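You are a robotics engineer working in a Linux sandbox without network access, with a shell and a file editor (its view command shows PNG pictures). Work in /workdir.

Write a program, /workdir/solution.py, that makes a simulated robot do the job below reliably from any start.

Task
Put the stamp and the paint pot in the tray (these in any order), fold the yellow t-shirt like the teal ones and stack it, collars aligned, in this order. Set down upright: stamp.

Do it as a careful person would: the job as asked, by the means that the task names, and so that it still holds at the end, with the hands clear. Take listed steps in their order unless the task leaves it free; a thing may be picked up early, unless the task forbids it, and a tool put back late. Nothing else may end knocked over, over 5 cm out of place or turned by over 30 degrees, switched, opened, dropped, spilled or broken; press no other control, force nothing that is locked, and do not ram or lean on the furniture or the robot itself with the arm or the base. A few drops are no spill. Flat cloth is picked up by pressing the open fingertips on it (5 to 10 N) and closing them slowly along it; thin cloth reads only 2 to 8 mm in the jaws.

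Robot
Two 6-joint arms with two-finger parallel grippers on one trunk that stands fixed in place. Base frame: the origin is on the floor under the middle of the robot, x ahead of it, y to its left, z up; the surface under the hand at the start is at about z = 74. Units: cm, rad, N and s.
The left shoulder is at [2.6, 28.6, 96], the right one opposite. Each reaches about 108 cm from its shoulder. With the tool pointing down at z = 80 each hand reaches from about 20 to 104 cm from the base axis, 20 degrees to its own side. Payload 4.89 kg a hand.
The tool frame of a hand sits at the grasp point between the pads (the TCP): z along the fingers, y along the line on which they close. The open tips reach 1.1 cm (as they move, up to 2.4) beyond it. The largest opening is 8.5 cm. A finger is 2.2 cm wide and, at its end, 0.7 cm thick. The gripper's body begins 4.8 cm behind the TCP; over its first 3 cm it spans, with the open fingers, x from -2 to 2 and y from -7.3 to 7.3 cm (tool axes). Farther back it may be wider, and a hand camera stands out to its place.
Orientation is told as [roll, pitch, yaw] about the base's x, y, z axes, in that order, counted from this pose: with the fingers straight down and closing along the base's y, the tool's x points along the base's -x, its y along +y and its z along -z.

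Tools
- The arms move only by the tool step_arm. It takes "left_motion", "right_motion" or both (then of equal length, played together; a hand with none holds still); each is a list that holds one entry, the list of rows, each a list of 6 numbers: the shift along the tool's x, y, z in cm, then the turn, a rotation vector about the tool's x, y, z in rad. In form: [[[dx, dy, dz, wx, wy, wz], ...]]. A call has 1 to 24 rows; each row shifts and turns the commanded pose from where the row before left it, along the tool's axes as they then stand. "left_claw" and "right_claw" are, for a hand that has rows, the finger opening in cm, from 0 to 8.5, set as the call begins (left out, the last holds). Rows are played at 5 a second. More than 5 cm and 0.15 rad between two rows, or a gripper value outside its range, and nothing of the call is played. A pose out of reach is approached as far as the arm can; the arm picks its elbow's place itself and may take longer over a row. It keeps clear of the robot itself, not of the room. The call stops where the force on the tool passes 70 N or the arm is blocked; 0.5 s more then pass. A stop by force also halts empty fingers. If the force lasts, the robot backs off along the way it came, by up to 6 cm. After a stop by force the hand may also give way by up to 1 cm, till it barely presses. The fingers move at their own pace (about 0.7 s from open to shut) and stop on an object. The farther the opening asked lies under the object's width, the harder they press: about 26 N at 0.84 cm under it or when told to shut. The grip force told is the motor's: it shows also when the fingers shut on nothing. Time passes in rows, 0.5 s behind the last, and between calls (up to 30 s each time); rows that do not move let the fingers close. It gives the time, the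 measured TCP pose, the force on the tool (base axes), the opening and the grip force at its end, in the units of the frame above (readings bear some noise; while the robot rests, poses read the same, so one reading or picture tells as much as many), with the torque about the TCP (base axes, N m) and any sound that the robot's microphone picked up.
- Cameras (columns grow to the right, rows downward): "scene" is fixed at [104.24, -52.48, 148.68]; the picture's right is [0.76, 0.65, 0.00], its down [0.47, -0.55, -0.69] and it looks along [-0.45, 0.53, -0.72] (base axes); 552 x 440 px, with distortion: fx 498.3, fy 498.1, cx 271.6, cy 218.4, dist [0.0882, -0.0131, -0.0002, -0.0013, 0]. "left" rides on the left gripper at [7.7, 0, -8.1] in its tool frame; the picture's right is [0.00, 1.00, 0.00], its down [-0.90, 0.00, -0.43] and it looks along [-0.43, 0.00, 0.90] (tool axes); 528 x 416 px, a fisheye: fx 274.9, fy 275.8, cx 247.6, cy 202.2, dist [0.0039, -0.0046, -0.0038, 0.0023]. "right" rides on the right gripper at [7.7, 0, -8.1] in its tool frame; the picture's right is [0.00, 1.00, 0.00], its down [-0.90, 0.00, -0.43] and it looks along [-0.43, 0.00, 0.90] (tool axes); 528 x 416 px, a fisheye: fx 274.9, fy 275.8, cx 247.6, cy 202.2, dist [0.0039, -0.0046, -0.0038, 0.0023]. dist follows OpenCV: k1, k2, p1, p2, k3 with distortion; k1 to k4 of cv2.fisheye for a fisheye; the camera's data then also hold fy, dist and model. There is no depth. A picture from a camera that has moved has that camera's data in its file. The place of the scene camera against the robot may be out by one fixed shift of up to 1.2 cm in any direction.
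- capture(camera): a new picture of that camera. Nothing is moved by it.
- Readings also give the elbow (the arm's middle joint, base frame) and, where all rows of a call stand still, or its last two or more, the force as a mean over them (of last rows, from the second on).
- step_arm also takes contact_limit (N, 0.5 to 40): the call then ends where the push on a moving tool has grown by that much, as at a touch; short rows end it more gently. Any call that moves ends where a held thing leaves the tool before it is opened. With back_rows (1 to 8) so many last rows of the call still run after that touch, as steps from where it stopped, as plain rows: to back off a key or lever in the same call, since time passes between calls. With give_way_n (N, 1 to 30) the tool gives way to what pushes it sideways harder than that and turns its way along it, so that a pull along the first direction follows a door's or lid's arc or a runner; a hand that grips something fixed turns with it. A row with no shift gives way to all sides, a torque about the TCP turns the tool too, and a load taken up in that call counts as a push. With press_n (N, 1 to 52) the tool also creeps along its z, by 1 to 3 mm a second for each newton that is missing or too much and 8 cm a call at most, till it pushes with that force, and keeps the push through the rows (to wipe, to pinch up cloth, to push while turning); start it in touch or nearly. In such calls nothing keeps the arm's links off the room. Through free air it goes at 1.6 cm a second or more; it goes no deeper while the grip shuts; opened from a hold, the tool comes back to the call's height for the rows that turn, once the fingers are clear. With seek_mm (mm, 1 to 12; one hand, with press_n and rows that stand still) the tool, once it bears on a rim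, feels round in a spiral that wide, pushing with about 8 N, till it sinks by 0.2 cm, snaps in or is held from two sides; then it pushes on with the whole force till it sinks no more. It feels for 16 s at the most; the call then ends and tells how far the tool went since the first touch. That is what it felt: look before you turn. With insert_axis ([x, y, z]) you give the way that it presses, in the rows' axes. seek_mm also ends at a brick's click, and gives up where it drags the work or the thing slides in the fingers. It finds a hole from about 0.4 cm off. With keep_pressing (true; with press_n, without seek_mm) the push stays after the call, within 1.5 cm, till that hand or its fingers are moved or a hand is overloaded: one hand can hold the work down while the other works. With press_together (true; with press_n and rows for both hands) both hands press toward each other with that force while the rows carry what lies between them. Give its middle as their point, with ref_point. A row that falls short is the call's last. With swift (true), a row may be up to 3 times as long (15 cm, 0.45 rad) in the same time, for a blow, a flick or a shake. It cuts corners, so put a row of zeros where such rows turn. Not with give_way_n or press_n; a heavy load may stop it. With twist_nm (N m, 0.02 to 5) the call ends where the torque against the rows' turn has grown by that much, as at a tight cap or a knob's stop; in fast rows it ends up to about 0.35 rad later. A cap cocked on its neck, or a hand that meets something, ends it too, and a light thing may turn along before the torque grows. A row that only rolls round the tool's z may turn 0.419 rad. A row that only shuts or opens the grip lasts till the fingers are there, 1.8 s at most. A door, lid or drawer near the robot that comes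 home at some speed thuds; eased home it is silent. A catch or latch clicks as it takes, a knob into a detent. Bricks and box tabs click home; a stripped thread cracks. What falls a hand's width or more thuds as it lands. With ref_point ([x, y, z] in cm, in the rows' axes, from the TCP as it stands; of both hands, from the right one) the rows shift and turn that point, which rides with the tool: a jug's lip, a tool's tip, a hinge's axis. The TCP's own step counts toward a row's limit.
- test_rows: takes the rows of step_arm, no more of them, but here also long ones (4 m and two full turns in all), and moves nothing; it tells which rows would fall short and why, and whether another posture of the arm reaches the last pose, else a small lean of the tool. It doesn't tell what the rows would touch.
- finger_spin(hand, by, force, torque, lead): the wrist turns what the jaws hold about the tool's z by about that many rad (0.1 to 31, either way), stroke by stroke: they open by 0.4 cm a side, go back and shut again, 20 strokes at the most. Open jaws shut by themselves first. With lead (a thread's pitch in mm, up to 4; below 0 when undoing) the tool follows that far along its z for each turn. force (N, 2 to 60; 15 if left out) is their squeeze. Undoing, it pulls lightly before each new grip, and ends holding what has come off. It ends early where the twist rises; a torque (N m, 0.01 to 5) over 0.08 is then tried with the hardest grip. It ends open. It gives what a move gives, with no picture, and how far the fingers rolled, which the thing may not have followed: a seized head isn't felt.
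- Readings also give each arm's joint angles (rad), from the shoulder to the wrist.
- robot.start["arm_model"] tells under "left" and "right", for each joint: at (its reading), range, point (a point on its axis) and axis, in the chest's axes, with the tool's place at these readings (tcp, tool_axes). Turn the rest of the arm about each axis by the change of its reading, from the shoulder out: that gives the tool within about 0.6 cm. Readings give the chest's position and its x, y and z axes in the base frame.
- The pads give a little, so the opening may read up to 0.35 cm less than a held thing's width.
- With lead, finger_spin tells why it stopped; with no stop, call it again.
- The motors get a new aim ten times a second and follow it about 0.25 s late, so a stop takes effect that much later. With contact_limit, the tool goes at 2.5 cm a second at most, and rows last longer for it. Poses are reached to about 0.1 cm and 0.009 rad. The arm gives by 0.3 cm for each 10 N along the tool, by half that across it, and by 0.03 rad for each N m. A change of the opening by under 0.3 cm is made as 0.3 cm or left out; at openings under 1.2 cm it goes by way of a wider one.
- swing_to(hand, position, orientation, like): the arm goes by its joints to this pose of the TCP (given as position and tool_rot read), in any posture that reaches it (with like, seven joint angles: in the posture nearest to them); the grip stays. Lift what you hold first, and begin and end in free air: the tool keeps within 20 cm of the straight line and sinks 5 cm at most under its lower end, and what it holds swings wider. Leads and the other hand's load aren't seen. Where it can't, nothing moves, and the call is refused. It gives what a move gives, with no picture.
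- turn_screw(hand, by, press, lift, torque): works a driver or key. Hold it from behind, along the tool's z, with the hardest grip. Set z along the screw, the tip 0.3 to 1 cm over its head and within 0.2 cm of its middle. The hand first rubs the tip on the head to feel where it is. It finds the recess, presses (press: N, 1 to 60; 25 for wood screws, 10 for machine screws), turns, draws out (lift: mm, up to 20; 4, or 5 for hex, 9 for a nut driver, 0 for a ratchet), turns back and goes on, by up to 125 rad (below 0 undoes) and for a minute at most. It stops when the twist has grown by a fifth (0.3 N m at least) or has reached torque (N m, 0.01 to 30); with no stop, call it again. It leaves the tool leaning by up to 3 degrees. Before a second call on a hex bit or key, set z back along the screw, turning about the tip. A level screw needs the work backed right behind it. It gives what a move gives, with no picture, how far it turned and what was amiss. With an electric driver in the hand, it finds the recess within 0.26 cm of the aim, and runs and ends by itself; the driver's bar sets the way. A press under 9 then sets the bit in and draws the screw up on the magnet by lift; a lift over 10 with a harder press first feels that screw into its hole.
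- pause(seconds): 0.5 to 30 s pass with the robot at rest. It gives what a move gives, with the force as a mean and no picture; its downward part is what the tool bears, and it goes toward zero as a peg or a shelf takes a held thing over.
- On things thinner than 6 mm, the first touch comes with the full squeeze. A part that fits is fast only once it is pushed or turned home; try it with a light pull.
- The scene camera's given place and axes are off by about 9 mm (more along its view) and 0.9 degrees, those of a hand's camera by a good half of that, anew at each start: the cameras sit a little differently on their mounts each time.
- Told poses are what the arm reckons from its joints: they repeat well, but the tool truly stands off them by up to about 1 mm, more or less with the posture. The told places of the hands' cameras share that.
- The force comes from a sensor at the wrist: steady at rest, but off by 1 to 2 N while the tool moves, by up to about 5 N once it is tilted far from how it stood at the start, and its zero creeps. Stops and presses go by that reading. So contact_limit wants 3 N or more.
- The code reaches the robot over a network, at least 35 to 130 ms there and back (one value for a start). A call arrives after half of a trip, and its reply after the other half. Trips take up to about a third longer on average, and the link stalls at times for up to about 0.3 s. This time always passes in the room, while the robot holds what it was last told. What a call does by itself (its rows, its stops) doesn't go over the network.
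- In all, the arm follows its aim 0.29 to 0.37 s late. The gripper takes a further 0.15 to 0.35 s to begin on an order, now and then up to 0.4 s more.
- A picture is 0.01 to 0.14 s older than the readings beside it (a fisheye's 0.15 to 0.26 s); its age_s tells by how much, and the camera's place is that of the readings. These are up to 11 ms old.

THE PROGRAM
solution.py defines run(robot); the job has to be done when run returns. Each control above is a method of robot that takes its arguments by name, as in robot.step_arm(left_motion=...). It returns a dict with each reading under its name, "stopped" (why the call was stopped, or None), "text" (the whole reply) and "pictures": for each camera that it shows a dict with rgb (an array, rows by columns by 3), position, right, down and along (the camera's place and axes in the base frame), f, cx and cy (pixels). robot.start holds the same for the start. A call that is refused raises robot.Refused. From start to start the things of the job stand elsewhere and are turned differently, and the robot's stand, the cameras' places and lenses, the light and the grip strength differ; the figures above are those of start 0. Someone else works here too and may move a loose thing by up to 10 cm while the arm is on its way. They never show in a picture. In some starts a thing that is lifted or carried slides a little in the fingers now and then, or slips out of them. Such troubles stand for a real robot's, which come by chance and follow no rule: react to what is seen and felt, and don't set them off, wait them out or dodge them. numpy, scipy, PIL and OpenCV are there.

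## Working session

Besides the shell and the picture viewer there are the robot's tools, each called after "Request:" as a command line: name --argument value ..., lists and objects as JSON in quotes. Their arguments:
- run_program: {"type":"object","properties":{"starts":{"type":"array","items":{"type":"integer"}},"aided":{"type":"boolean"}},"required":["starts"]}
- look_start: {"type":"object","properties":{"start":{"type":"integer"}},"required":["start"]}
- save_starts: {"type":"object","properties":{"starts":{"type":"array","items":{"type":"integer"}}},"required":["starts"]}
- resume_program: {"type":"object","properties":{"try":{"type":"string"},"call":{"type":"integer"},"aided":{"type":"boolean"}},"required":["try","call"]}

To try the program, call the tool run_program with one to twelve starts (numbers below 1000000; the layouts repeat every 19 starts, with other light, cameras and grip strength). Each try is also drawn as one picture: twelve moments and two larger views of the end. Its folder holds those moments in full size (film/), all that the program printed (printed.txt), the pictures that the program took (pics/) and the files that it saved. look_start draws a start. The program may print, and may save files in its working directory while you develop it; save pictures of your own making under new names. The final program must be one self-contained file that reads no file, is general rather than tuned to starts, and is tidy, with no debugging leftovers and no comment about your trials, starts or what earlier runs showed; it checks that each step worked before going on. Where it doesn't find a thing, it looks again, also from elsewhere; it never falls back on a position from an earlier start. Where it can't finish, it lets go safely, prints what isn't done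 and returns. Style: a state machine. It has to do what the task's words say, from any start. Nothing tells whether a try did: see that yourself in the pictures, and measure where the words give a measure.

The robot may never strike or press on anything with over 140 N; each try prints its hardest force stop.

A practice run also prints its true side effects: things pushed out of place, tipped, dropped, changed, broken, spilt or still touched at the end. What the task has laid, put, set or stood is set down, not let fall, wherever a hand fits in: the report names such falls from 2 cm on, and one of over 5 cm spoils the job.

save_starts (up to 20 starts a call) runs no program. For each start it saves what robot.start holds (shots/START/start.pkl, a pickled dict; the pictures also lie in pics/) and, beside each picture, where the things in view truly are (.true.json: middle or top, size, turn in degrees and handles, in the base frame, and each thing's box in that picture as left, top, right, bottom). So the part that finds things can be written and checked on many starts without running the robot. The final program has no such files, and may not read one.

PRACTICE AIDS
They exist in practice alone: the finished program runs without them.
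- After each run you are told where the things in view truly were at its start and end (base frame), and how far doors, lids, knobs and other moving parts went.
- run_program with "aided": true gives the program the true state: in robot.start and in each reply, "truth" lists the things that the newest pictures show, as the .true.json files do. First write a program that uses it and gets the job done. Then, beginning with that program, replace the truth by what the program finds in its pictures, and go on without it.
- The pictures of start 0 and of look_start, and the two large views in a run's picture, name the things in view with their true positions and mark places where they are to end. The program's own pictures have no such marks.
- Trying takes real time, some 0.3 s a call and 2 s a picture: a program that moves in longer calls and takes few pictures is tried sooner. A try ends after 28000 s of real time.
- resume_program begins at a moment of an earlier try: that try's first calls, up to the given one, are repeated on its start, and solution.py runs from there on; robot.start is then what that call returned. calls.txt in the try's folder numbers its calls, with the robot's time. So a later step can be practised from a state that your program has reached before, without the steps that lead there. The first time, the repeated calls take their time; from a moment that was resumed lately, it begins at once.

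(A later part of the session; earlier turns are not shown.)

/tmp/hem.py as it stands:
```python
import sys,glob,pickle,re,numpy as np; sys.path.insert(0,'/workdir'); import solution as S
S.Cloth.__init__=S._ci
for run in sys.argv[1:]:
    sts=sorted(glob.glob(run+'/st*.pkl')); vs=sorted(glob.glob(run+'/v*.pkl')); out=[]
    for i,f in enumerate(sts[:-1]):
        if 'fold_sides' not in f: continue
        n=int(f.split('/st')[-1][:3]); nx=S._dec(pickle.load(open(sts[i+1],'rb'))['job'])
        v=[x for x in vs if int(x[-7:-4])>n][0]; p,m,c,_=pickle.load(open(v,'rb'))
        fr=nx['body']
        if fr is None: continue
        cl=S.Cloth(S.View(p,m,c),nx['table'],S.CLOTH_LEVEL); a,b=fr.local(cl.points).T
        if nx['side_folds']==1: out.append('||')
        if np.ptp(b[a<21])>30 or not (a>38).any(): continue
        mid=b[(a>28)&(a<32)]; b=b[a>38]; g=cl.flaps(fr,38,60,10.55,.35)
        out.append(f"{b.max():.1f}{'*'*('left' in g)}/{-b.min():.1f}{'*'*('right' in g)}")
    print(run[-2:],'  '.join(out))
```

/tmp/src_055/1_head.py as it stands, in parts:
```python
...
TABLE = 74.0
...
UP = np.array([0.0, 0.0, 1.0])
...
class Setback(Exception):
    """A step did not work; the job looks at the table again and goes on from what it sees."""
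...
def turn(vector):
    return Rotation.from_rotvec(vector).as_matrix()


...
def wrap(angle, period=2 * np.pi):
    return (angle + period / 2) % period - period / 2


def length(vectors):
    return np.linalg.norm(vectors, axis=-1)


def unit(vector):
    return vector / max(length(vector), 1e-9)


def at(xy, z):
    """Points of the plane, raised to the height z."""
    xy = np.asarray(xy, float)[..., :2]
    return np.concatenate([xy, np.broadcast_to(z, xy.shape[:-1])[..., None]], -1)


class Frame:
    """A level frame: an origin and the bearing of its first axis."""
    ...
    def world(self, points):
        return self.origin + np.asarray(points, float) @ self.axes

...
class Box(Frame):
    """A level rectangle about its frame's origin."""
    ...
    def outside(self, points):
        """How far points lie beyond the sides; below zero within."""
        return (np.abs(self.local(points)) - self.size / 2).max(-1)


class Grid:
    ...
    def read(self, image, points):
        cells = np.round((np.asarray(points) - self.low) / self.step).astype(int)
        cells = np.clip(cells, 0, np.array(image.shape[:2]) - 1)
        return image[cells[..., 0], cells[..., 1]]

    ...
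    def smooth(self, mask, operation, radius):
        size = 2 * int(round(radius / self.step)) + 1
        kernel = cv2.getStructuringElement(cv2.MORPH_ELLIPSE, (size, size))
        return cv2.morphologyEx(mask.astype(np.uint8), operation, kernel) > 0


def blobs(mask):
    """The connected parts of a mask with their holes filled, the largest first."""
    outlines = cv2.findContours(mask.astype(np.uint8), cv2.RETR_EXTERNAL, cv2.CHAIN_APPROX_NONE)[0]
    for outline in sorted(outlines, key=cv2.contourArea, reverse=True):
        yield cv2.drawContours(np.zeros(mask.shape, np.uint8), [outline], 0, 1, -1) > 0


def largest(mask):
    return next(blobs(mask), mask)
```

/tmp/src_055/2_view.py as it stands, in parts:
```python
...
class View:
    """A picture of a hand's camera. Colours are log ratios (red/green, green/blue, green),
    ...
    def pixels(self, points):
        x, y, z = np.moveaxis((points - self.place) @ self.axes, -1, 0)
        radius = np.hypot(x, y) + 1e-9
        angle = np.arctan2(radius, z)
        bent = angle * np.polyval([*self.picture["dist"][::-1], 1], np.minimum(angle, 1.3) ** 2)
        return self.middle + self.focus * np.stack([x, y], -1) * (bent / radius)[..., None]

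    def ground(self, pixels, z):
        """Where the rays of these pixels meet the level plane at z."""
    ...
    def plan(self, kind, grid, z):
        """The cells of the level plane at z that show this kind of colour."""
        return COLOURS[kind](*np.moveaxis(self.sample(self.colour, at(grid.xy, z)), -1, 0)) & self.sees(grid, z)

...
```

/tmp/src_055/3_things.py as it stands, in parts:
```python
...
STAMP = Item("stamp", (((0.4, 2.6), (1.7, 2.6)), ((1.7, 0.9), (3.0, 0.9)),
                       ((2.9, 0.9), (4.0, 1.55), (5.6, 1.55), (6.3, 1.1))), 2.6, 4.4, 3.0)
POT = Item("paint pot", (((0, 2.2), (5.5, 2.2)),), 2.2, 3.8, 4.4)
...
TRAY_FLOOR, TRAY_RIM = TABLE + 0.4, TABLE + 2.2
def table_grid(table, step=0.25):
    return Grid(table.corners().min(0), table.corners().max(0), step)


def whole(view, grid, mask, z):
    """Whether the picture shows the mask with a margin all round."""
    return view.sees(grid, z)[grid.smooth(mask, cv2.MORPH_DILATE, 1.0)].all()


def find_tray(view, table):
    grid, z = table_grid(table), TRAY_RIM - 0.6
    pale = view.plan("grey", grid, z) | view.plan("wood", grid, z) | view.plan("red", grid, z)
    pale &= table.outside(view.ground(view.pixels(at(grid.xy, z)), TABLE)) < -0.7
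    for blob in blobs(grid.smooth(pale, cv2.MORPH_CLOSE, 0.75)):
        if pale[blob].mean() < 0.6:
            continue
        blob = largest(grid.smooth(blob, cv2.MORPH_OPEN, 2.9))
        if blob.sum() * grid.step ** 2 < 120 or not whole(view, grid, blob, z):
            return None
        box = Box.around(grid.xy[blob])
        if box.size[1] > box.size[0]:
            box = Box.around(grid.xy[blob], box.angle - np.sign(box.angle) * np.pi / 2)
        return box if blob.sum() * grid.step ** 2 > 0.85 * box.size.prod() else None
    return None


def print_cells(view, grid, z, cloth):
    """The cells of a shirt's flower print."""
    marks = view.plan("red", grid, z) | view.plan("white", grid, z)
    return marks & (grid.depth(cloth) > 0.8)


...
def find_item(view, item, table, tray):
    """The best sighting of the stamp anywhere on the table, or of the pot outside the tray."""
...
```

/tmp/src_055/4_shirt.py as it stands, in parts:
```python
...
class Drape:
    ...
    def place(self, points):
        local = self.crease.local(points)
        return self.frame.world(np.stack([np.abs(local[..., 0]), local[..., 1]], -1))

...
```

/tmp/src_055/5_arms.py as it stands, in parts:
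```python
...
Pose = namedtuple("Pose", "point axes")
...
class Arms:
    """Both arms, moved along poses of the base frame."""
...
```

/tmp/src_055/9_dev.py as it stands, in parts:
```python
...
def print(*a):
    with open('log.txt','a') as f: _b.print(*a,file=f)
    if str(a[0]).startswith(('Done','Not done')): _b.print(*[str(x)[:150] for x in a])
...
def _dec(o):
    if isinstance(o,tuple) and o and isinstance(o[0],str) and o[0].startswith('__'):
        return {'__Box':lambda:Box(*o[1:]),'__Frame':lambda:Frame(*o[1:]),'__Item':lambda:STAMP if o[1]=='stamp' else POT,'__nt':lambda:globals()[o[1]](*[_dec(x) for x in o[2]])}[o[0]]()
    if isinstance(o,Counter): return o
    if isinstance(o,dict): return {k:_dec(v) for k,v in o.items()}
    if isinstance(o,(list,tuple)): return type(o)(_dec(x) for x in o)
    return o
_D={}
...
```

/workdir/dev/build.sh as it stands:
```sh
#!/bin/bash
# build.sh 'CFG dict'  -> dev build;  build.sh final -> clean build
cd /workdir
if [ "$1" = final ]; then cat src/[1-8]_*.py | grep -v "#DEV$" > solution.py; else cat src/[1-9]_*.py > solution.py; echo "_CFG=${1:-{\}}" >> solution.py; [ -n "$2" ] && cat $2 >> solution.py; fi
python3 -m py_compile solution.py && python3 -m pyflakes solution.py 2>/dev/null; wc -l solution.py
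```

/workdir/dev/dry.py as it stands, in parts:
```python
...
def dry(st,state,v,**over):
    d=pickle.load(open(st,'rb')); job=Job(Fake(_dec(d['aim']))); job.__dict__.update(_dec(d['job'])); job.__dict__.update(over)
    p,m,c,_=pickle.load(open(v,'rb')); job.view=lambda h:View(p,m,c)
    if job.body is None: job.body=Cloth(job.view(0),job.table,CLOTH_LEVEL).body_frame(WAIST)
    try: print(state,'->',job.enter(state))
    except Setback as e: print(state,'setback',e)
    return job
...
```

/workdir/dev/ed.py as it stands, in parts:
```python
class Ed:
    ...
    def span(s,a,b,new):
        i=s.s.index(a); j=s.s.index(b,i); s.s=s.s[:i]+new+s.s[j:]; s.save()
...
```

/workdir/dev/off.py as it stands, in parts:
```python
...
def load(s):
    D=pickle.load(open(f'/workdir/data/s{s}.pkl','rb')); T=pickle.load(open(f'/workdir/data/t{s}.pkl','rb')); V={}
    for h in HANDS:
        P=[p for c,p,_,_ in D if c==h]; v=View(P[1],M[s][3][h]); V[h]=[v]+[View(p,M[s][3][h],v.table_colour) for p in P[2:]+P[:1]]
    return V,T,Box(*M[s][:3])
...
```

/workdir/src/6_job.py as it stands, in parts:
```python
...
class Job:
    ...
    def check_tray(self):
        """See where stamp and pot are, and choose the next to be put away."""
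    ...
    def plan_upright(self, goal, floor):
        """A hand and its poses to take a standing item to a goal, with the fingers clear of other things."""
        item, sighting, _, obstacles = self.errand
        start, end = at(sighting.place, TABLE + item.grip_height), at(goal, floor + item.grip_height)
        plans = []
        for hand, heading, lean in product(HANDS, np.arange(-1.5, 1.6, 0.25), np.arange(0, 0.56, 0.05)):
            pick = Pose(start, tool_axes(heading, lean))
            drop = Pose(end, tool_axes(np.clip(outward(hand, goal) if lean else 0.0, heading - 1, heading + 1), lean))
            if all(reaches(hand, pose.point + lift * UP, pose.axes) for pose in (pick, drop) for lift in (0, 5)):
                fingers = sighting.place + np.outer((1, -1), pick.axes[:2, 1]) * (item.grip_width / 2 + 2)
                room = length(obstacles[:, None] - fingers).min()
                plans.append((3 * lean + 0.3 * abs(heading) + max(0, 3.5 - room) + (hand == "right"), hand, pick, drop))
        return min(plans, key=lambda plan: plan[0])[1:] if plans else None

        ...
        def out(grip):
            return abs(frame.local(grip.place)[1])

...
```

View /workdir/viz/a.png

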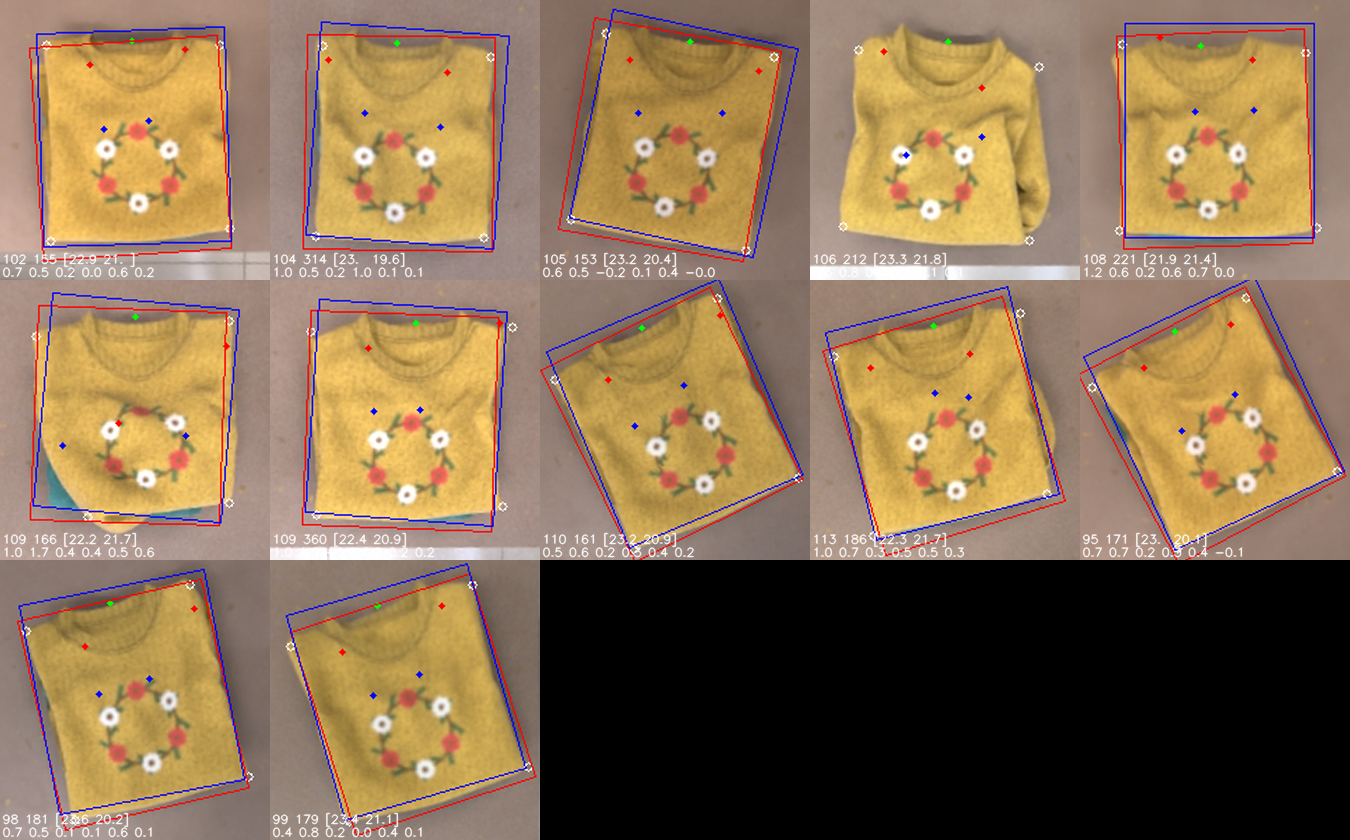

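```bash
cd /workdir && python3 /tmp/hem.py runs/055_* | cut -c1-200; cat > /tmp/ln.py <<'E'
import sys,glob,pickle,re,numpy as np
for run in sys.argv[1:]:
    sts=sorted(glob.glob(run+'/st*.pkl')); vs=sorted(glob.glob(run+'/v*.pkl')); log=open(run+'/log.txt').read()
    def tr(n,k=0):
        v=[x for x in vs if int(x[-7:-4])>n][k]; return [t for t in pickle.load(open(v,'rb'))[3] if t['name']=='yellow t-shirt'][0]
    for f in sts:
        n=int(f.split('/st')[-1][:3])
        if 'fold_half' in f:
            a,b,c=tr(n),tr(n,1),tr(n,3); hem=lambda t:np.mean([p[0] for p in t['own_corners'][:2]])
            seg=log.split(f'== fold_half @{n} ')[1].split('== gather')[0].split('== return_tray')[0]
            sz=re.findall(r'packet \[.*?\] \[(.*?)\]',seg); gaps=re.findall(r'g(0\.\d+)',seg.split('== stack')[1]) if '== stack' in seg else []
            g0=re.findall(r'g(0\.\d+)',seg.split('== check_packet')[0])
            print(run[-3:],n,f"len {hem(a)-a['neck'][0]:.1f} slip {hem(c)-hem(b):.1f} neck-hem {c['neck'][0]-hem(c):.1f}",sz[:1],sz[-1:],' '.join(g0[:2]+g0[-2:]),'|',' '.join(gaps[:7]))
E
python3 /tmp/ln.py runs/055_*
```

```text
02 ||  15.2*/10.6  11.4/9.7
03 
04 ||  11.6/16.8*  10.0/11.9  10.1/12.4  ||  9.3/15.0*  9.4/14.7*  8.4/11.3  8.5/11.4
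05 ||  14.9*/10.1  11.1/9.3  11.3/9.3
06 ||  15.0*/18.0*  13.4*/12.4*  9.6/12.0  9.8/12.0  ||
08 ||  10.3/15.2*  10.4/14.9*  9.2/11.0  9.4/11.6  ||  15.4*/16.4*  14.2*/11.7  10.3/11.1  10.4/11.0
09 ||  15.8*/9.9  10.7/9.9  10.9/9.9  ||  15.4*/13.4*  15.6*/13.1*  10.6/12.2  10.7/12.3
10 ||  16.2*/10.9  11.0/10.1  11.0/10.6
13 ||  16.3*/16.6*  14.9*/12.0*  15.6*/11.5  10.8/10.9  11.0/11.4
95 ||  14.7*/9.9  11.3/9.3  11.5/8.9
98 ||  16.0*/9.8  11.6/9.0  11.8/9.0
99 ||  13.1*/11.3  11.1/9.9  11.4/9.8
102 121 len 45.4 slip 0.9 neck-hem 2.2 ['23.4 21.1'] ['22.9 21. '] 0.4 0.52 0.4 0.52 | 0.64 0.84 0.52 0.72 0.52 0.72
104 147 len 44.4 slip 0.5 neck-hem 2.5 ['22.9 22.6'] ['22.9 22.6'] 0.43 0.49 0.43 0.49 | 
104 267 len 45.7 slip 1.2 neck-hem 2.6 ['23.6 19.7'] ['23.  19.6'] 0.49 0.49 0.43 0.41 | 0.41 0.81 0.68 0.65 0.73 0.65 0.73
105 119 len 45.2 slip 0.5 neck-hem 2.7 ['23.5 20.9'] ['23.2 20.4'] 0.2 0.4 0.2 0.4 | 0.68 0.68 0.59 0.64 0.64 0.64
106 159 len 43.5 slip 0.9 neck-hem 3.5 ['22.4 21.6'] ['23.3 21.8'] 0.47 0.29 0.25 0.25 | 0.43 0.5 0.76 0.68 0.61 0.61 0.61
108 174 len 45.3 slip 0.2 neck-hem 1.2 ['22.8 21.6'] ['21.9 21.4'] 0.41 0.35 0.35 0.35 | 0.65 0.51 0.68 0.59 0.59 0.59 0.59
108 398 len 43.0 slip 2.6 neck-hem 2.5 ['23.  21.8'] ['22.9 21.8'] 0.41 0.41 0.35 0.41 | 0.57 0.65 0.51 0.59 0.51 0.59
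109 119 len 45.2 slip 0.5 neck-hem 2.8 ['23.5 20.9'] ['22.2 21.7'] 0.4 0.44 0.4 0.4 | 0.4 0.76 0.64 0.44 0.68 0.44 0.68
109 319 len 44.5 slip 0.5 neck-hem 2.1 ['22.9 21.5'] ['22.4 20.9'] 0.28 0.6 0.24 0.44 | 0.32 0.76 0.72 0.68 0.64 0.68 0.68
110 127 len 44.8 slip -0.3 neck-hem 3.5 ['23.6 20.7'] ['23.2 20.9'] 0.56 0.48 0.52 0.43 | 0.84 0.76 0.71 0.69 0.71 0.69
113 152 len 42.9 slip 0.7 neck-hem 3.9 ['22.5 21.6'] ['22.3 21.7'] 0.36 0.43 0.36 0.43 | 0.72 0.72 0.65 0.68 0.65 0.68
t95 137 len 44.8 slip 0.3 neck-hem 3.3 ['23.2 20.2'] ['23.  20.1'] 0.33 0.39 0.33 0.39 | 0.69 0.69 0.48 0.6 0.48 0.6
t98 153 len 45.4 slip 0.7 neck-hem 4.0 ['24.4 20.3'] ['23.6 20.2'] 0.6 0.4 0.48 0.4 | 0.64 0.8 0.52 0.76 0.52 0.76
t99 151 len 45.8 slip -0.1 neck-hem 3.4 ['23.7 21. '] ['23.4 21.1'] 0.59 0.59 0.59 0.44 | 0.8 0.71 0.68 0.68 0.68 0.68
```

```bash
cd /workdir && sed -n '/== put_away/,$p' runs/055_start103/log.txt | cut -c1-260 | head -24; for r in 98 99; do echo "-- $r"; sed -n '/== put_away/,/== make_room/p' runs/055_start$r/log.txt | cut -c1-200 | head -26; done
```

```text
 == put_away @13 t=16 real 32 
  #14 [20 +3.5 r2] l [90.8 11.3 87.9] F[-0.2  0.   0.4] g8.5 r [ 56.  -34.1 105.9] F[-0.4  0.   0.2] g8.5 
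  #16 [21 +1.7 r2] l [90.5 11.6 83.9] F[-0.2 -0.2  0. ] g7.06 
  #17 [24 +3.0 r4] l [90.5 11.5 77.9] F[-0.4 -0.3  0.6] g7.06 contact_limit 
  #18 [26 +1.5 r2] l [90.5 11.5 77.9] F[-0.3 -0.1  1. ] g4.13 
  #19 [29 +3.2 r5] l [77.7 25.6 81.9] F[-0.3  0.2 -0.1] g0.0 stopped in row 13 (left hand): the held thing left the tool; the commanded pose is now the
put_away: a move was stopped: stopped in row 13 (left hand): the held thing left the tool; the commanded pose is now the measured one
  #20 [30 +1.0 r1] r [ 56.  -34.1 105.9] F[-0.7  0.   0.1] g8.5 stopped in row 1 (left hand): the held thing left the tool; the commanded pose is now the 
letting go: a move was stopped: stopped in row 1 (left hand): the held thing left the tool; the commanded pose is now the measured one
  #21 [31 +1.5 r1] l [77.8 25.6 81.9] F[0.  0.3 0. ] g3.0 
  #22 [34 +2.4 r3] l [ 56.  34. 106.] F[0.2 0.2 0. ] g3.0 
 == check_tray @22 t=34 real 55 
  #23 [36 +2.0 r2] l [ 71.2  22.  119.2] F[-0.2 -0.2 -0.7] g8.46 r [ 56. -34. 106.] F[-0.3 -0.3  0.2] g8.5 
  #25 [38 +2.1 r2] l [ 65.7  36.2 121.8] F[ 0.4 -0.3 -0.9] g8.46 r [ 56. -34. 106.] F[-0.3  0.2  0. ] g8.5 
  #27 [41 +3.3 r3] l [ 56.   42.1 106. ] F[ 0.5 -0.2  0.3] g8.46 r [ 65.7   8.1 121.9] F[ 0.  -0.7  0.3] g8.5 
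check_tray: the tray, the stamp or the paint pot is not seen
  #29 [44 +2.9 r3] r [ 56.1 -34.1 106.1] F[0.2 0.8 0.3] g8.5 
  #30 [45 +1.0 r1] l [ 56.   33.9 106. ] F[-0.4  0.4 -0.2] g8.46 
 == check_tray @30 t=45 real 70 
  #31 [47 +2.1 r2] l [ 71.2  22.1 119.3] F[-0.6 -0.3 -0.3] g8.46 r [ 56.1 -34.1 106.2] F[-0.4  0.1  0.2] g8.5 
  #33 [49 +2.0 r3] l [ 65.8  36.1 122. ] F[-0.5 -0.4 -0.3] g8.46 r [ 56.1 -34.1 106.2] F[-0.6 -0.1  0.2] g8.5 
  #35 [52 +3.3 r3] l [ 56.1  42.2 106. ] F[ 0.2 -0.4  0.1] g8.46 r [ 65.7   8.1 122. ] F[ 0.1 -0.6  0.5] g8.5 
check_tray: the tray, the stamp or the paint pot is not seen
  #37 [55 +2.9 r3] r [ 56.1 -34.  105.9] F[-0.2  0.6  0.6] g8.5 
-- 98
 == put_away @13 t=16 real 24 
  #14 [20 +3.3 r6] l [71.6 20.8 88.4] F[ 0.2  0.  -0.2] g8.52 r [ 56.  -34.1 105.8] F[0.1 0.2 0.1] g8.52 
  #16 [21 +1.7 r1] l [71.5 20.8 84.4] F[-0.2 -0.2 -0.1] g5.64 
  #17 [24 +3.1 r2] l [71.6 20.8 78.4] F[ 0.  -0.2  0.1] g5.64 contact_limit 
  #18 [26 +1.5 r2] l [71.6 20.8 78.5] F[-0.2 -0.4  0.5] g2.96 
  #19 [29 +3.5 r6] l [71.8 42.1 82.3] F[-0.1  0.  -0.4] g2.96 
  #20 [32 +2.3 r2] l [71.8 42.1 78.9] F[0.1 0.2 1.4] g2.96 contact_limit stopped in row 2 (left hand): the force on the tool changed by as much as was asked; the c
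  #21 [33 +1.3 r1] l [71.8 42.1 78.9] F[0.  0.  0.2] g5.24 
 == check_tray @21 t=33 real 49 
  #22 [34 +1.3 r1] l [71.8 42.  89. ] F[0.3 0.2 0. ] g5.24 
  #23 [37 +2.5 r2] l [ 71.3  32.1 119.2] F[-0.6  0.4  0.2] g8.52 r [ 56.  -34.1 105.8] F[-0.1 -0.3  0. ] g8.52 
 == put_away @24 t=37 real 55 
  #25 [40 +3.5 r2] l [82.3 19.  87.8] F[0.1 0.  0.1] g8.52 r [ 56.  -34.1 105.8] F[-0.2 -0.2  0. ] g8.52 
  #27 [42 +1.7 r1] l [82.3 19.  83.9] F[ 0.2  0.1 -0.1] g7.04 
  #28 [45 +3.1 r3] l [82.3 19.  77.8] F[-0.1  0.  -0.1] g7.04 contact_limit 
  #29 [47 +2.0 r2] l [82.3 19.  77.9] F[0.  0.3 0. ] g4.12 
  #30 [50 +2.9 r3] l [81.5 34.4 81.9] F[ 0.3 -0.1 -0.6] g0.88 stopped in row 11 (left hand): the held thing left the tool; the commanded pose is now the
put_away: a move was stopped: stopped in row 11 (left hand): the held thing left the tool; the commanded pose is now the measured one
  #31 [51 +0.9 r1] r [ 56.  -34.1 105.8] F[-0.1 -0.1 -0.3] g8.52 
  #32 [52 +1.5 r1] l [81.5 34.3 81.9] F[ 0.   0.3 -0.1] g3.0 
  #33 [56 +3.3 r3] l [ 56.   33.9 105.9] F[ 0.2 -0.1  0. ] g3.0 
 == check_tray @33 t=56 real 72 
  #34 [58 +2.9 r3] l [ 71.2  32.  119.2] F[ 0.   0.  -0.3] g8.52 r [ 56.  -34.1 105.8] F[-0.1  0.1  0.2] g8.52 
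 == put_away @35 t=58 real 79 
  #36 [62 +4.0 r2] l [81.5 33.1 86.9] F[ 0.2  0.1 -0.3] g8.52 r [ 56.  -34.1 105.8] F[ 0.1 -0.3 -0.1] g8.52 
  #38 [64 +1.8 r1] l [81.7 33.  82.9] F[-0.3  0.   0.2] g7.0 
-- 99
 == put_away @13 t=17 real 29 
  #14 [20 +3.3 r2] l [69.5 35.4 88.3] F[-0.1 -0.7  0.5] g8.52 r [ 55.9 -33.9 105.9] F[ 0.3 -0.1  0.1] g8.52 
  #16 [22 +1.6 r2] l [69.3 35.4 84.4] F[ 0.  -0.1  0.6] g5.64 
  #17 [25 +3.1 r2] l [69.4 35.4 78.4] F[-0.6 -0.2  0.4] g5.64 contact_limit 
  #18 [27 +2.0 r2] l [69.4 35.4 78.4] F[-0.1 -0.1  0.3] g2.92 
  #19 [30 +3.8 r6] l [71.8 62.  82.2] F[ 0.  -0.5 -0.5] g2.96 
  #20 [32 +1.7 r2] l [71.8 62.  80.4] F[-0.1  0.  -0.9] g2.96 contact_limit stopped in row 2 (left hand): the force on the tool changed by as much as was asked; the c
  #21 [36 +3.6 r5] l [69.3 35.5 82.3] F[-0.2  0.  -0.5] g2.96 
put_away: the stamp touched down too high
  #22 [37 +0.9 r1] r [ 55.9 -33.9 105.9] F[ 0.5 -0.2 -0.7] g8.52 
  #23 [38 +1.9 r3] l [69.3 35.4 80. ] F[-0.8 -0.1  0.7] g2.96 contact_limit stopped in row 2 (left hand): the force on the tool changed by as much as was asked; the c
  #24 [40 +1.4 r2] l [69.3 35.4 80. ] F[-0.6 -0.3  0. ] g6.04 
  #25 [42 +2.1 r2] l [ 55.8  34.  105.9] F[ 0.  -0.9 -0.3] g6.04 
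 == check_tray @25 t=42 real 60 
  #26 [44 +2.2 r2] l [ 71.   51.9 119.2] F[ 0.5 -1.  -0.3] g8.52 r [ 55.9 -33.9 105.9] F[ 0.2 -0.9 -0.4] g8.52 
 == put_away @27 t=44 real 64 
  #28 [48 +3.3 r3] l [69.  35.7 88.4] F[-1.1 -1.   0.5] g8.52 r [ 55.9 -33.9 105.9] F[ 0.2 -0.2  0.2] g8.52 
  #30 [49 +1.6 r2] l [69.  35.6 84.5] F[ 0.  -0.7  0.7] g5.59 
  #31 [52 +3.0 r3] l [69.  35.6 78.4] F[ 0.2 -0.2  0.3] g5.59 contact_limit 
  #32 [54 +1.4 r2] l [69.  35.6 78.4] F[0.1 0.  0.1] g0.0 
put_away: the stamp is not between the fingers
  #33 [54 +0.9 r1] r [ 55.9 -33.9 105.9] F[-0.5 -0.2 -0.6] g8.52 
  #34 [56 +1.4 r1] l [69.  35.6 78.4] F[ 0.1 -0.4  0.2] g2.99 
  #35 [58 +2.2 r2] l [ 56.  34. 106.] F[ 0.2 -0.9 -0.7] g2.99 
 == check_tray @35 t=58 real 80 
  #36 [60 +2.3 r2] l [ 71.2  52.  119.3] F[ 0.  -0.3 -0.1] g8.52 r [ 55.9 -33.9 105.9] F[-0.2  0.  -0.3] g8.52 
```

```bash
cd /workdir && python3 - <<'E'
import pickle,glob,cv2,numpy as np
ims=[]
for f in ['055_start103/v024','055_start103/v026','055_start103/v028','055_start98/v035','055_start99/v029','055_start99/v037']:
    p,m,c,t=pickle.load(open('runs/'+f+'.pkl','rb')); im=p['rgb'][...,::-1].copy(); cv2.putText(im,f,(5,15),0,.5,(255,255,255)); ims.append(im[:340])
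    print(f,[(x['name'],{k:v for k,v in x.items() if k in('centre','middle','size','yaw','tilt')}) for x in t if x['name'] in('stamp','paint pot')])
cv2.imwrite('viz/a.png',np.vstack([np.hstack(ims[:3]),np.hstack(ims[3:])]))
E
```

```text
055_start103/v024 [('stamp', {'centre': [81.9, 0.5, 77.1], 'size': [5.2, 5.2, 6.3], 'yaw': -34.0, 'tilt': 0}), ('paint pot', {'centre': [78.5, 25.9, 76.7], 'size': [4.4, 4.4, 5.5], 'yaw': -161.0, 'tilt': 0})]
055_start103/v026 [('stamp', {'centre': [81.9, 0.5, 77.1], 'size': [5.2, 5.2, 6.3], 'yaw': -34.0, 'tilt': 0}), ('paint pot', {'centre': [78.5, 25.9, 76.7], 'size': [4.4, 4.4, 5.5], 'yaw': -161.0, 'tilt': 0})]
055_start103/v028 [('stamp', {'centre': [81.9, 0.5, 77.1], 'size': [5.2, 5.2, 6.3], 'yaw': -34.0, 'tilt': 0}), ('paint pot', {'centre': [78.5, 25.9, 76.7], 'size': [4.4, 4.4, 5.5], 'yaw': -161.0, 'tilt': 0})]
055_start98/v035 [('stamp', {'centre': [71.6, 42.1, 77.5], 'size': [5.2, 5.2, 6.3], 'yaw': -14.0, 'tilt': 0}), ('paint pot', {'centre': [81.4, 32.2, 76.1], 'size': [4.4, 4.4, 5.5], 'yaw': 1.0, 'tilt': 92})]
055_start99/v029 [('stamp', {'centre': [69.0, 35.5, 77.1], 'size': [5.2, 5.2, 6.3], 'yaw': 153.0, 'tilt': 0}), ('paint pot', {'centre': [85.9, 29.3, 76.7], 'size': [4.4, 4.4, 5.5], 'yaw': -48.0, 'tilt': 0})]
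055_start99/v037 [('stamp', {'centre': [74.8, 36.8, 77.1], 'size': [5.2, 5.2, 6.3], 'yaw': 155.0, 'tilt': 0}), ('paint pot', {'centre': [85.9, 29.3, 76.7], 'size': [4.4, 4.4, 5.5], 'yaw': -48.0, 'tilt': 0})]
```

View /workdir/viz/a.png

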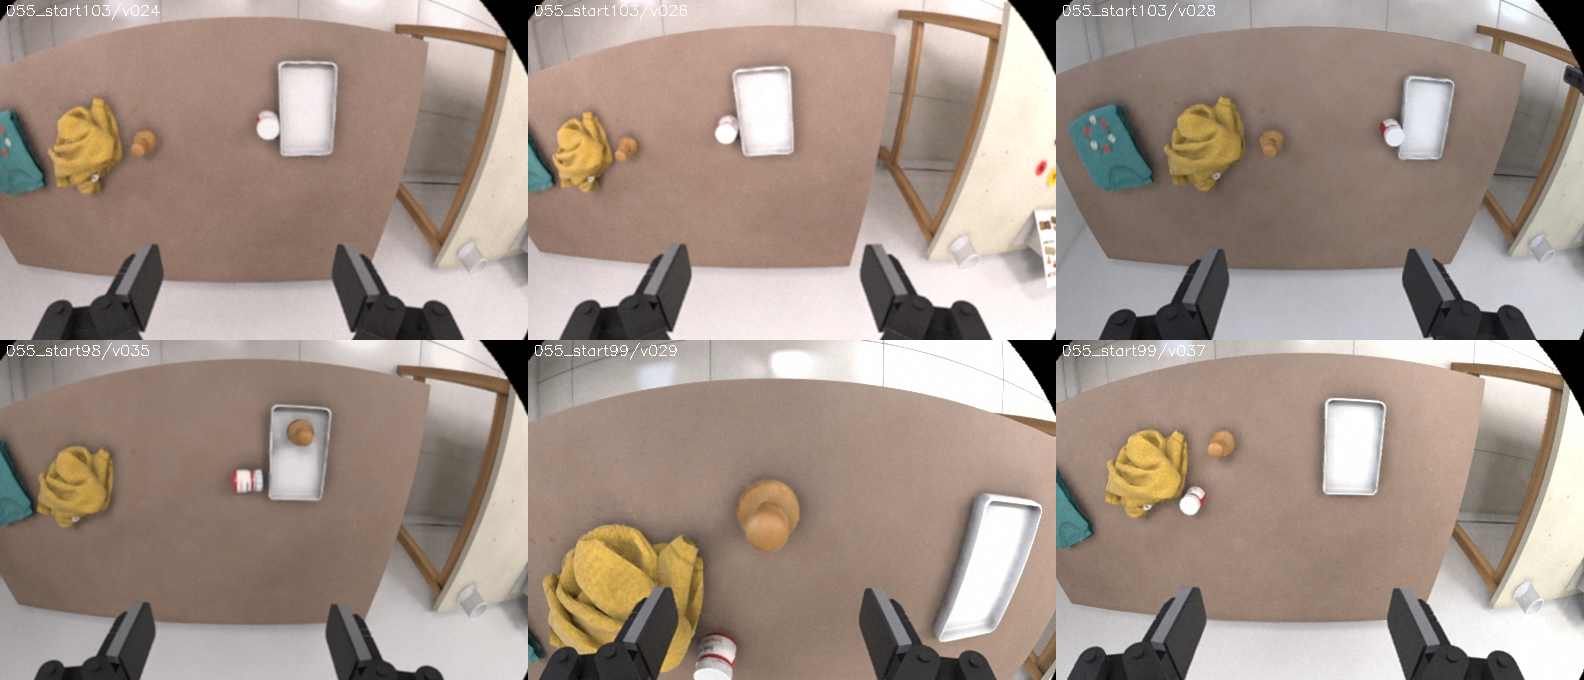

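```bash
cd /workdir && cat > /tmp/f1.py <<'E'
import sys; sys.argv=['x']; exec(open('/workdir/dev/dry.py').read().split("if __name__")[0])
R='/workdir/runs/055_start103/'; job=_dec(pickle.load(open(R+'st022_check_tray.pkl','rb'))['job']); table=job['table']; ims=[]
print(job['tray'].origin,job['tray'].size)
for v in ('024','026','028'):
    p,m,c,t=pickle.load(open(R+f'v{v}.pkl','rb')); view=View(p,m,c); tray=find_tray(view,table)
    print(v,tray and (tray.origin,tray.size,np.degrees(tray.angle)),[find_item(view,i,table,tray or job['tray']) for i in (STAMP,POT)])
E
python3 /tmp/f1.py; python3 - <<'E'
import pickle
print([t for t in pickle.load(open('/workdir/runs/055_start103/v024.pkl','rb'))[3] if 'tray' in t['name']])
E
ls shots | wc -l; grep -h -o '"name": "tray"[^}]*"size": \[[^]]*\]' shots/*/pics/*left*.true.json | sed 's/.*size/size/' | sort | uniq -c; ls dev
```

```text
[76.3 32.1] [19.5 11.5]
024 None [Sighting(place=array([82.2,  0.4]), lying=None, match=np.float64(0.938148021697998)), None]
026 None [Sighting(place=array([82.1,  0.5]), lying=None, match=np.float64(0.9362993836402893)), None]
028 None [Sighting(place=array([82.1,  0.5]), lying=None, match=np.float64(0.9483838677406311)), None]
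[{'name': 'tray', 'top': [75.7, 33.7, 74.4], 'size': [10.0, 18.0], 'yaw': -87.0}]
19
     19 size": [10.0, 18.0]
     15 size": [11.0, 19.0, 2.2]
at.sh
base.py
build.sh
dry.py
ed.py
fa.py
fq.py
fs.py
insp.py
last.sh
layouts.py
lh.sh
montage.py
off.py
q.py
sheet.py
summ.py
sv.py
vv.py
wr.py
x17.py
x17s.py
xhalf.py
xt.py
```

```bash
cd /workdir && cat > /tmp/cf.py <<'E'
import sys,re
for run in sys.argv[1:]:
    log=open(run+'/log.txt').read(); out=[]
    for seg in log.split(' == ')[1:]:
        if not seg.startswith('fold_sides'): continue
        for part in seg.split('   pinch ')[1:]:
            m=re.match(r"\{'(\w+)': array\(\[ *([\d.]+) *, *([-\d.]+)",part)
            if float(m[2])<88: continue
            rows=re.findall(m[1][0]+r" \[ *([\d.]+) +([-\d.]+) +([\d.]+) *\] F\[.*?\] g(0\.\d+)",part)
            if rows: out.append(f"@{seg.split()[1][1:]}{m[1][0]} ({m[2]},{m[3]}) dx {float(rows[-1][0])-float(m[2]):.1f} dy {abs(float(rows[-1][1])-float(m[3])):.1f}")
    print(run[-3:],' | '.join(out))
E
python3 /tmp/cf.py runs/055_*; python3 dev/fa.py s start104:109 start106:109 start113:99 start109:81
```

```text
102 @111l (102.4,13.3) dx -0.3 dy 7.5
103 
104 @130r (104.1,-15.1) dx -1.3 dy 9.3 | @249r (103.3,-12.9) dx -0.5 dy 7.0
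105 @102l (102.1,20.1) dx -0.3 dy 7.3
106 @134r (100.7,-21.9) dx -0.4 dy 10.6 | @142l (102.,7.4) dx -0.9 dy 6.0
108 @156r (102.5,-12.3) dx -0.5 dy 7.2 | @373r (102.7,-11.5) dx -1.2 dy 8.8 | @381l (103.4,16.8) dx -0.3 dy 6.5
109 @102l (103.9,14.) dx -1.1 dy 8.2 | @301l (99.6,15.8) dx -0.6 dy 8.1
110 @110l (101.6,21.3) dx -0.2 dy 8.6
113 @120r (102.3,-9.7) dx -1.6 dy 9.0 | @134l (96.5,20.) dx -0.1 dy 7.9
t95 @120l (103.9,13.2) dx -0.9 dy 7.0
t98 @136l (98.1,23.1) dx -0.2 dy 8.6
t99 @134l (97.,33.5) dx 0.1 dy 5.7
```

View /workdir/viz/a.png

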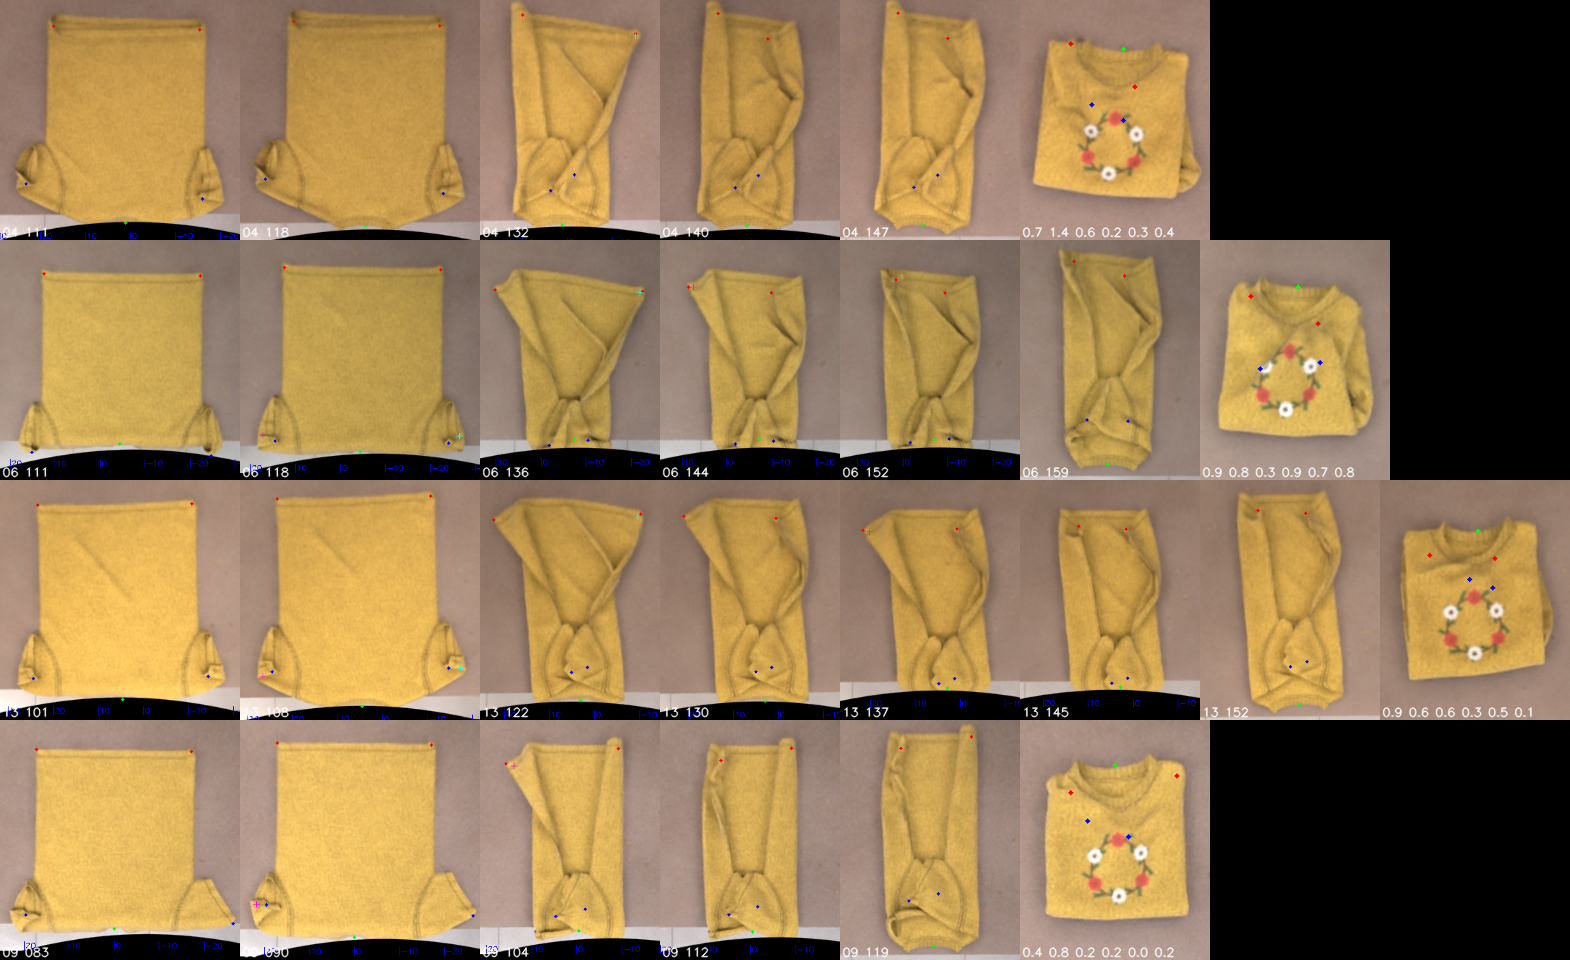

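```bash
cd /workdir && cat > /tmp/e5.py <<'E'
import sys; sys.path.insert(0,'/workdir/dev'); from ed import Ed
e=Ed('3_things.py')
e.span("def find_tray(","def print_cells(",'''def main_box(points, step):
    """The box that these cells fill, leaving out what is attached to its sides; its first axis is the longer one."""
    def trimmed(angle):
        frame = Frame((0, 0), angle)
        local, ends = frame.local(points), []
        for values in local.T:
            marks = np.arange(values.min() - 1, values.max() + 1, 0.05)
            counts = np.diff(np.searchsorted(np.sort(values), [marks - 0.5, marks + 0.5]), axis=0)[0]
            ends.append(marks[counts > 0.5 * np.percentile(counts, 70)][[0, -1]])
        return Box(frame.world(np.mean(ends, axis=1)), angle, np.ptp(ends, axis=1))

    def merit(box):
        return 3 * (box.outside(points) < 0).sum() * step ** 2 - 2 * box.size.prod()

    box = max(map(trimmed, np.radians(np.arange(0, 90, 1.0))), key=merit)
    return box if box.size[0] > box.size[1] else Box(box.origin, box.angle - np.pi / 2, box.size[::-1])


def find_tray(view, table):
    grid, z = table_grid(table), TRAY_RIM - 0.6
    pale = view.plan("grey", grid, z) | view.plan("wood", grid, z) | view.plan("red", grid, z)
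    pale &= table.outside(view.ground(view.pixels(at(grid.xy, z)), TABLE)) < -0.7
    for blob in blobs(grid.smooth(pale, cv2.MORPH_CLOSE, 0.75)):
        if pale[blob].mean() < 0.6:
            continue
        blob = largest(grid.smooth(blob, cv2.MORPH_OPEN, 1.0))
        if blob.sum() * grid.step ** 2 < 120 or not whole(view, grid, blob, z):
            return None
        box = main_box(grid.xy[blob], grid.step)
        inside = box.outside(grid.xy) < 0
        return box if blob[inside].mean() > 0.9 and inside[blob].mean() > 0.7 else None
    return None


''')
e=Ed('6_job.py')
e.rep('''                room = length(obstacles[:, None] - fingers).min()
''','''                room = min(length(obstacles[:, None] - fingers).min(), np.abs(self.tray.outside(fingers)).min() + 1)
''')
E
python3 /tmp/e5.py; python3 /tmp/f1.py; cat > /tmp/f2.py <<'E'
import sys,time; sys.argv=['x']; exec(open('/workdir/dev/dry.py').read().split("if __name__")[0])
old=open('/tmp/src_055/3_things.py').read(); exec(old[old.index('def find_tray'):old.index('def print_cells')].replace('find_tray','old_tray'))
E=[];t0=time.time()
for R in sorted(glob.glob('/workdir/runs/055_*')):
    table=_dec(pickle.load(open(sorted(glob.glob(R+'/st*check_tray.pkl'))[0],'rb'))['job'])['table']
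    for v in sorted(glob.glob(R+'/v*.pkl'))[:16]:
        p,m,c,t=pickle.load(open(v,'rb'))
        if int(v[-7:-4])<12: continue
        view=View(p,m,c); t=[x for x in t if x['name']=='tray']; a,b=old_tray(view,table),find_tray(view,table)
        if not t:
            if b: print('false',v,b.origin,b.size)
            continue
        f=lambda b:[np.nan]*4 if b is None else [length(b.origin-(t[0].get('top') or t[0]['centre'])[:2]),abs(np.degrees(wrap(b.angle-np.radians(t[0]['yaw']),np.pi/2))),*b.size]
        E.append(f(a)+f(b))
E=np.array(E); print(len(E),np.isnan(E).sum(0),time.time()-t0); print(np.nanpercentile(E,(0,50,90,100),axis=0))
E
python3 /tmp/f2.py
```

```text
[76.3 32.1] [19.5 11.5]
024 (array([76. , 33.7]), array([19.4, 11.7]), np.float64(3.0000000000000004)) [Sighting(place=array([82.2,  0.4]), lying=None, match=np.float64(0.938148021697998)), Sighting(place=array([78.9, 25.9]), lying=None, match=np.float64(0.9302792549133301))]
026 (array([75.9, 33.7]), array([19.4, 11.6]), np.float64(2.0)) [Sighting(place=array([82.1,  0.5]), lying=None, match=np.float64(0.9362993836402893)), Sighting(place=array([78.8, 26. ]), lying=None, match=np.float64(0.9479948282241821))]
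028 (array([76. , 33.7]), array([19.5, 12. ]), np.float64(3.0000000000000004)) [Sighting(place=array([82.1,  0.5]), lying=None, match=np.float64(0.9483838677406311)), Sighting(place=array([78.9, 25.9]), lying=None, match=np.float64(0.8961750268936157))]
108 [35 35 35 35 28 28 28 28] 35.149571895599365
[[ 0.1  0.  19.2 11.   0.   0.  19.1 11.2]
 [ 0.2  0.  19.5 11.3  0.2  1.  19.4 11.4]
 [ 0.4  0.5 19.8 12.3  0.4  1.1 19.5 12.1]
 [ 0.9  1.2 20.3 13.8  0.5  2.  19.9 13. ]]
```

```bash
cd /workdir && cat > /tmp/x_drop.py <<'E'
_mv=Arms.move
def _move(s,ways,opening=None,step=4.7,rest=0,**o):
    j=_D['job']
    if _D['state']=='put_away' and step==2 and len(next(iter(ways.values())))==4 and j.errand.item.name not in _D.setdefault('dropped',[]):
        _D['dropped'].append(j.errand.item.name); hand=next(iter(ways)); w=ways[hand]
        rng=np.random.default_rng(int(abs(j.errand.sighting.place[0])*1e5)); end=w[2].point; u=unit(end-w[1])
        d=min(rng.uniform(2,11),length(end-w[0])); p=end-d*u; lean=rng.normal(0,0.3,3)*(1,1,0)
        axes=turn(lean)@s.aim[hand].axes
        _mv(s,{hand:[w[0],Pose(p-3*u+0.7*UP,axes)]},step=3)
        _mv(s,{hand:[p+5*u+0.7*UP]},7.5,step=1.6)
        raise Setback('TEST DROP')
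    return _mv(s,ways,opening,step,rest,**o)
Arms.move=_move
E
dev/build.sh "{'stop':['make_room'],'real':600}" /tmp/x_drop.py
```

```text
1739 solution.py
```

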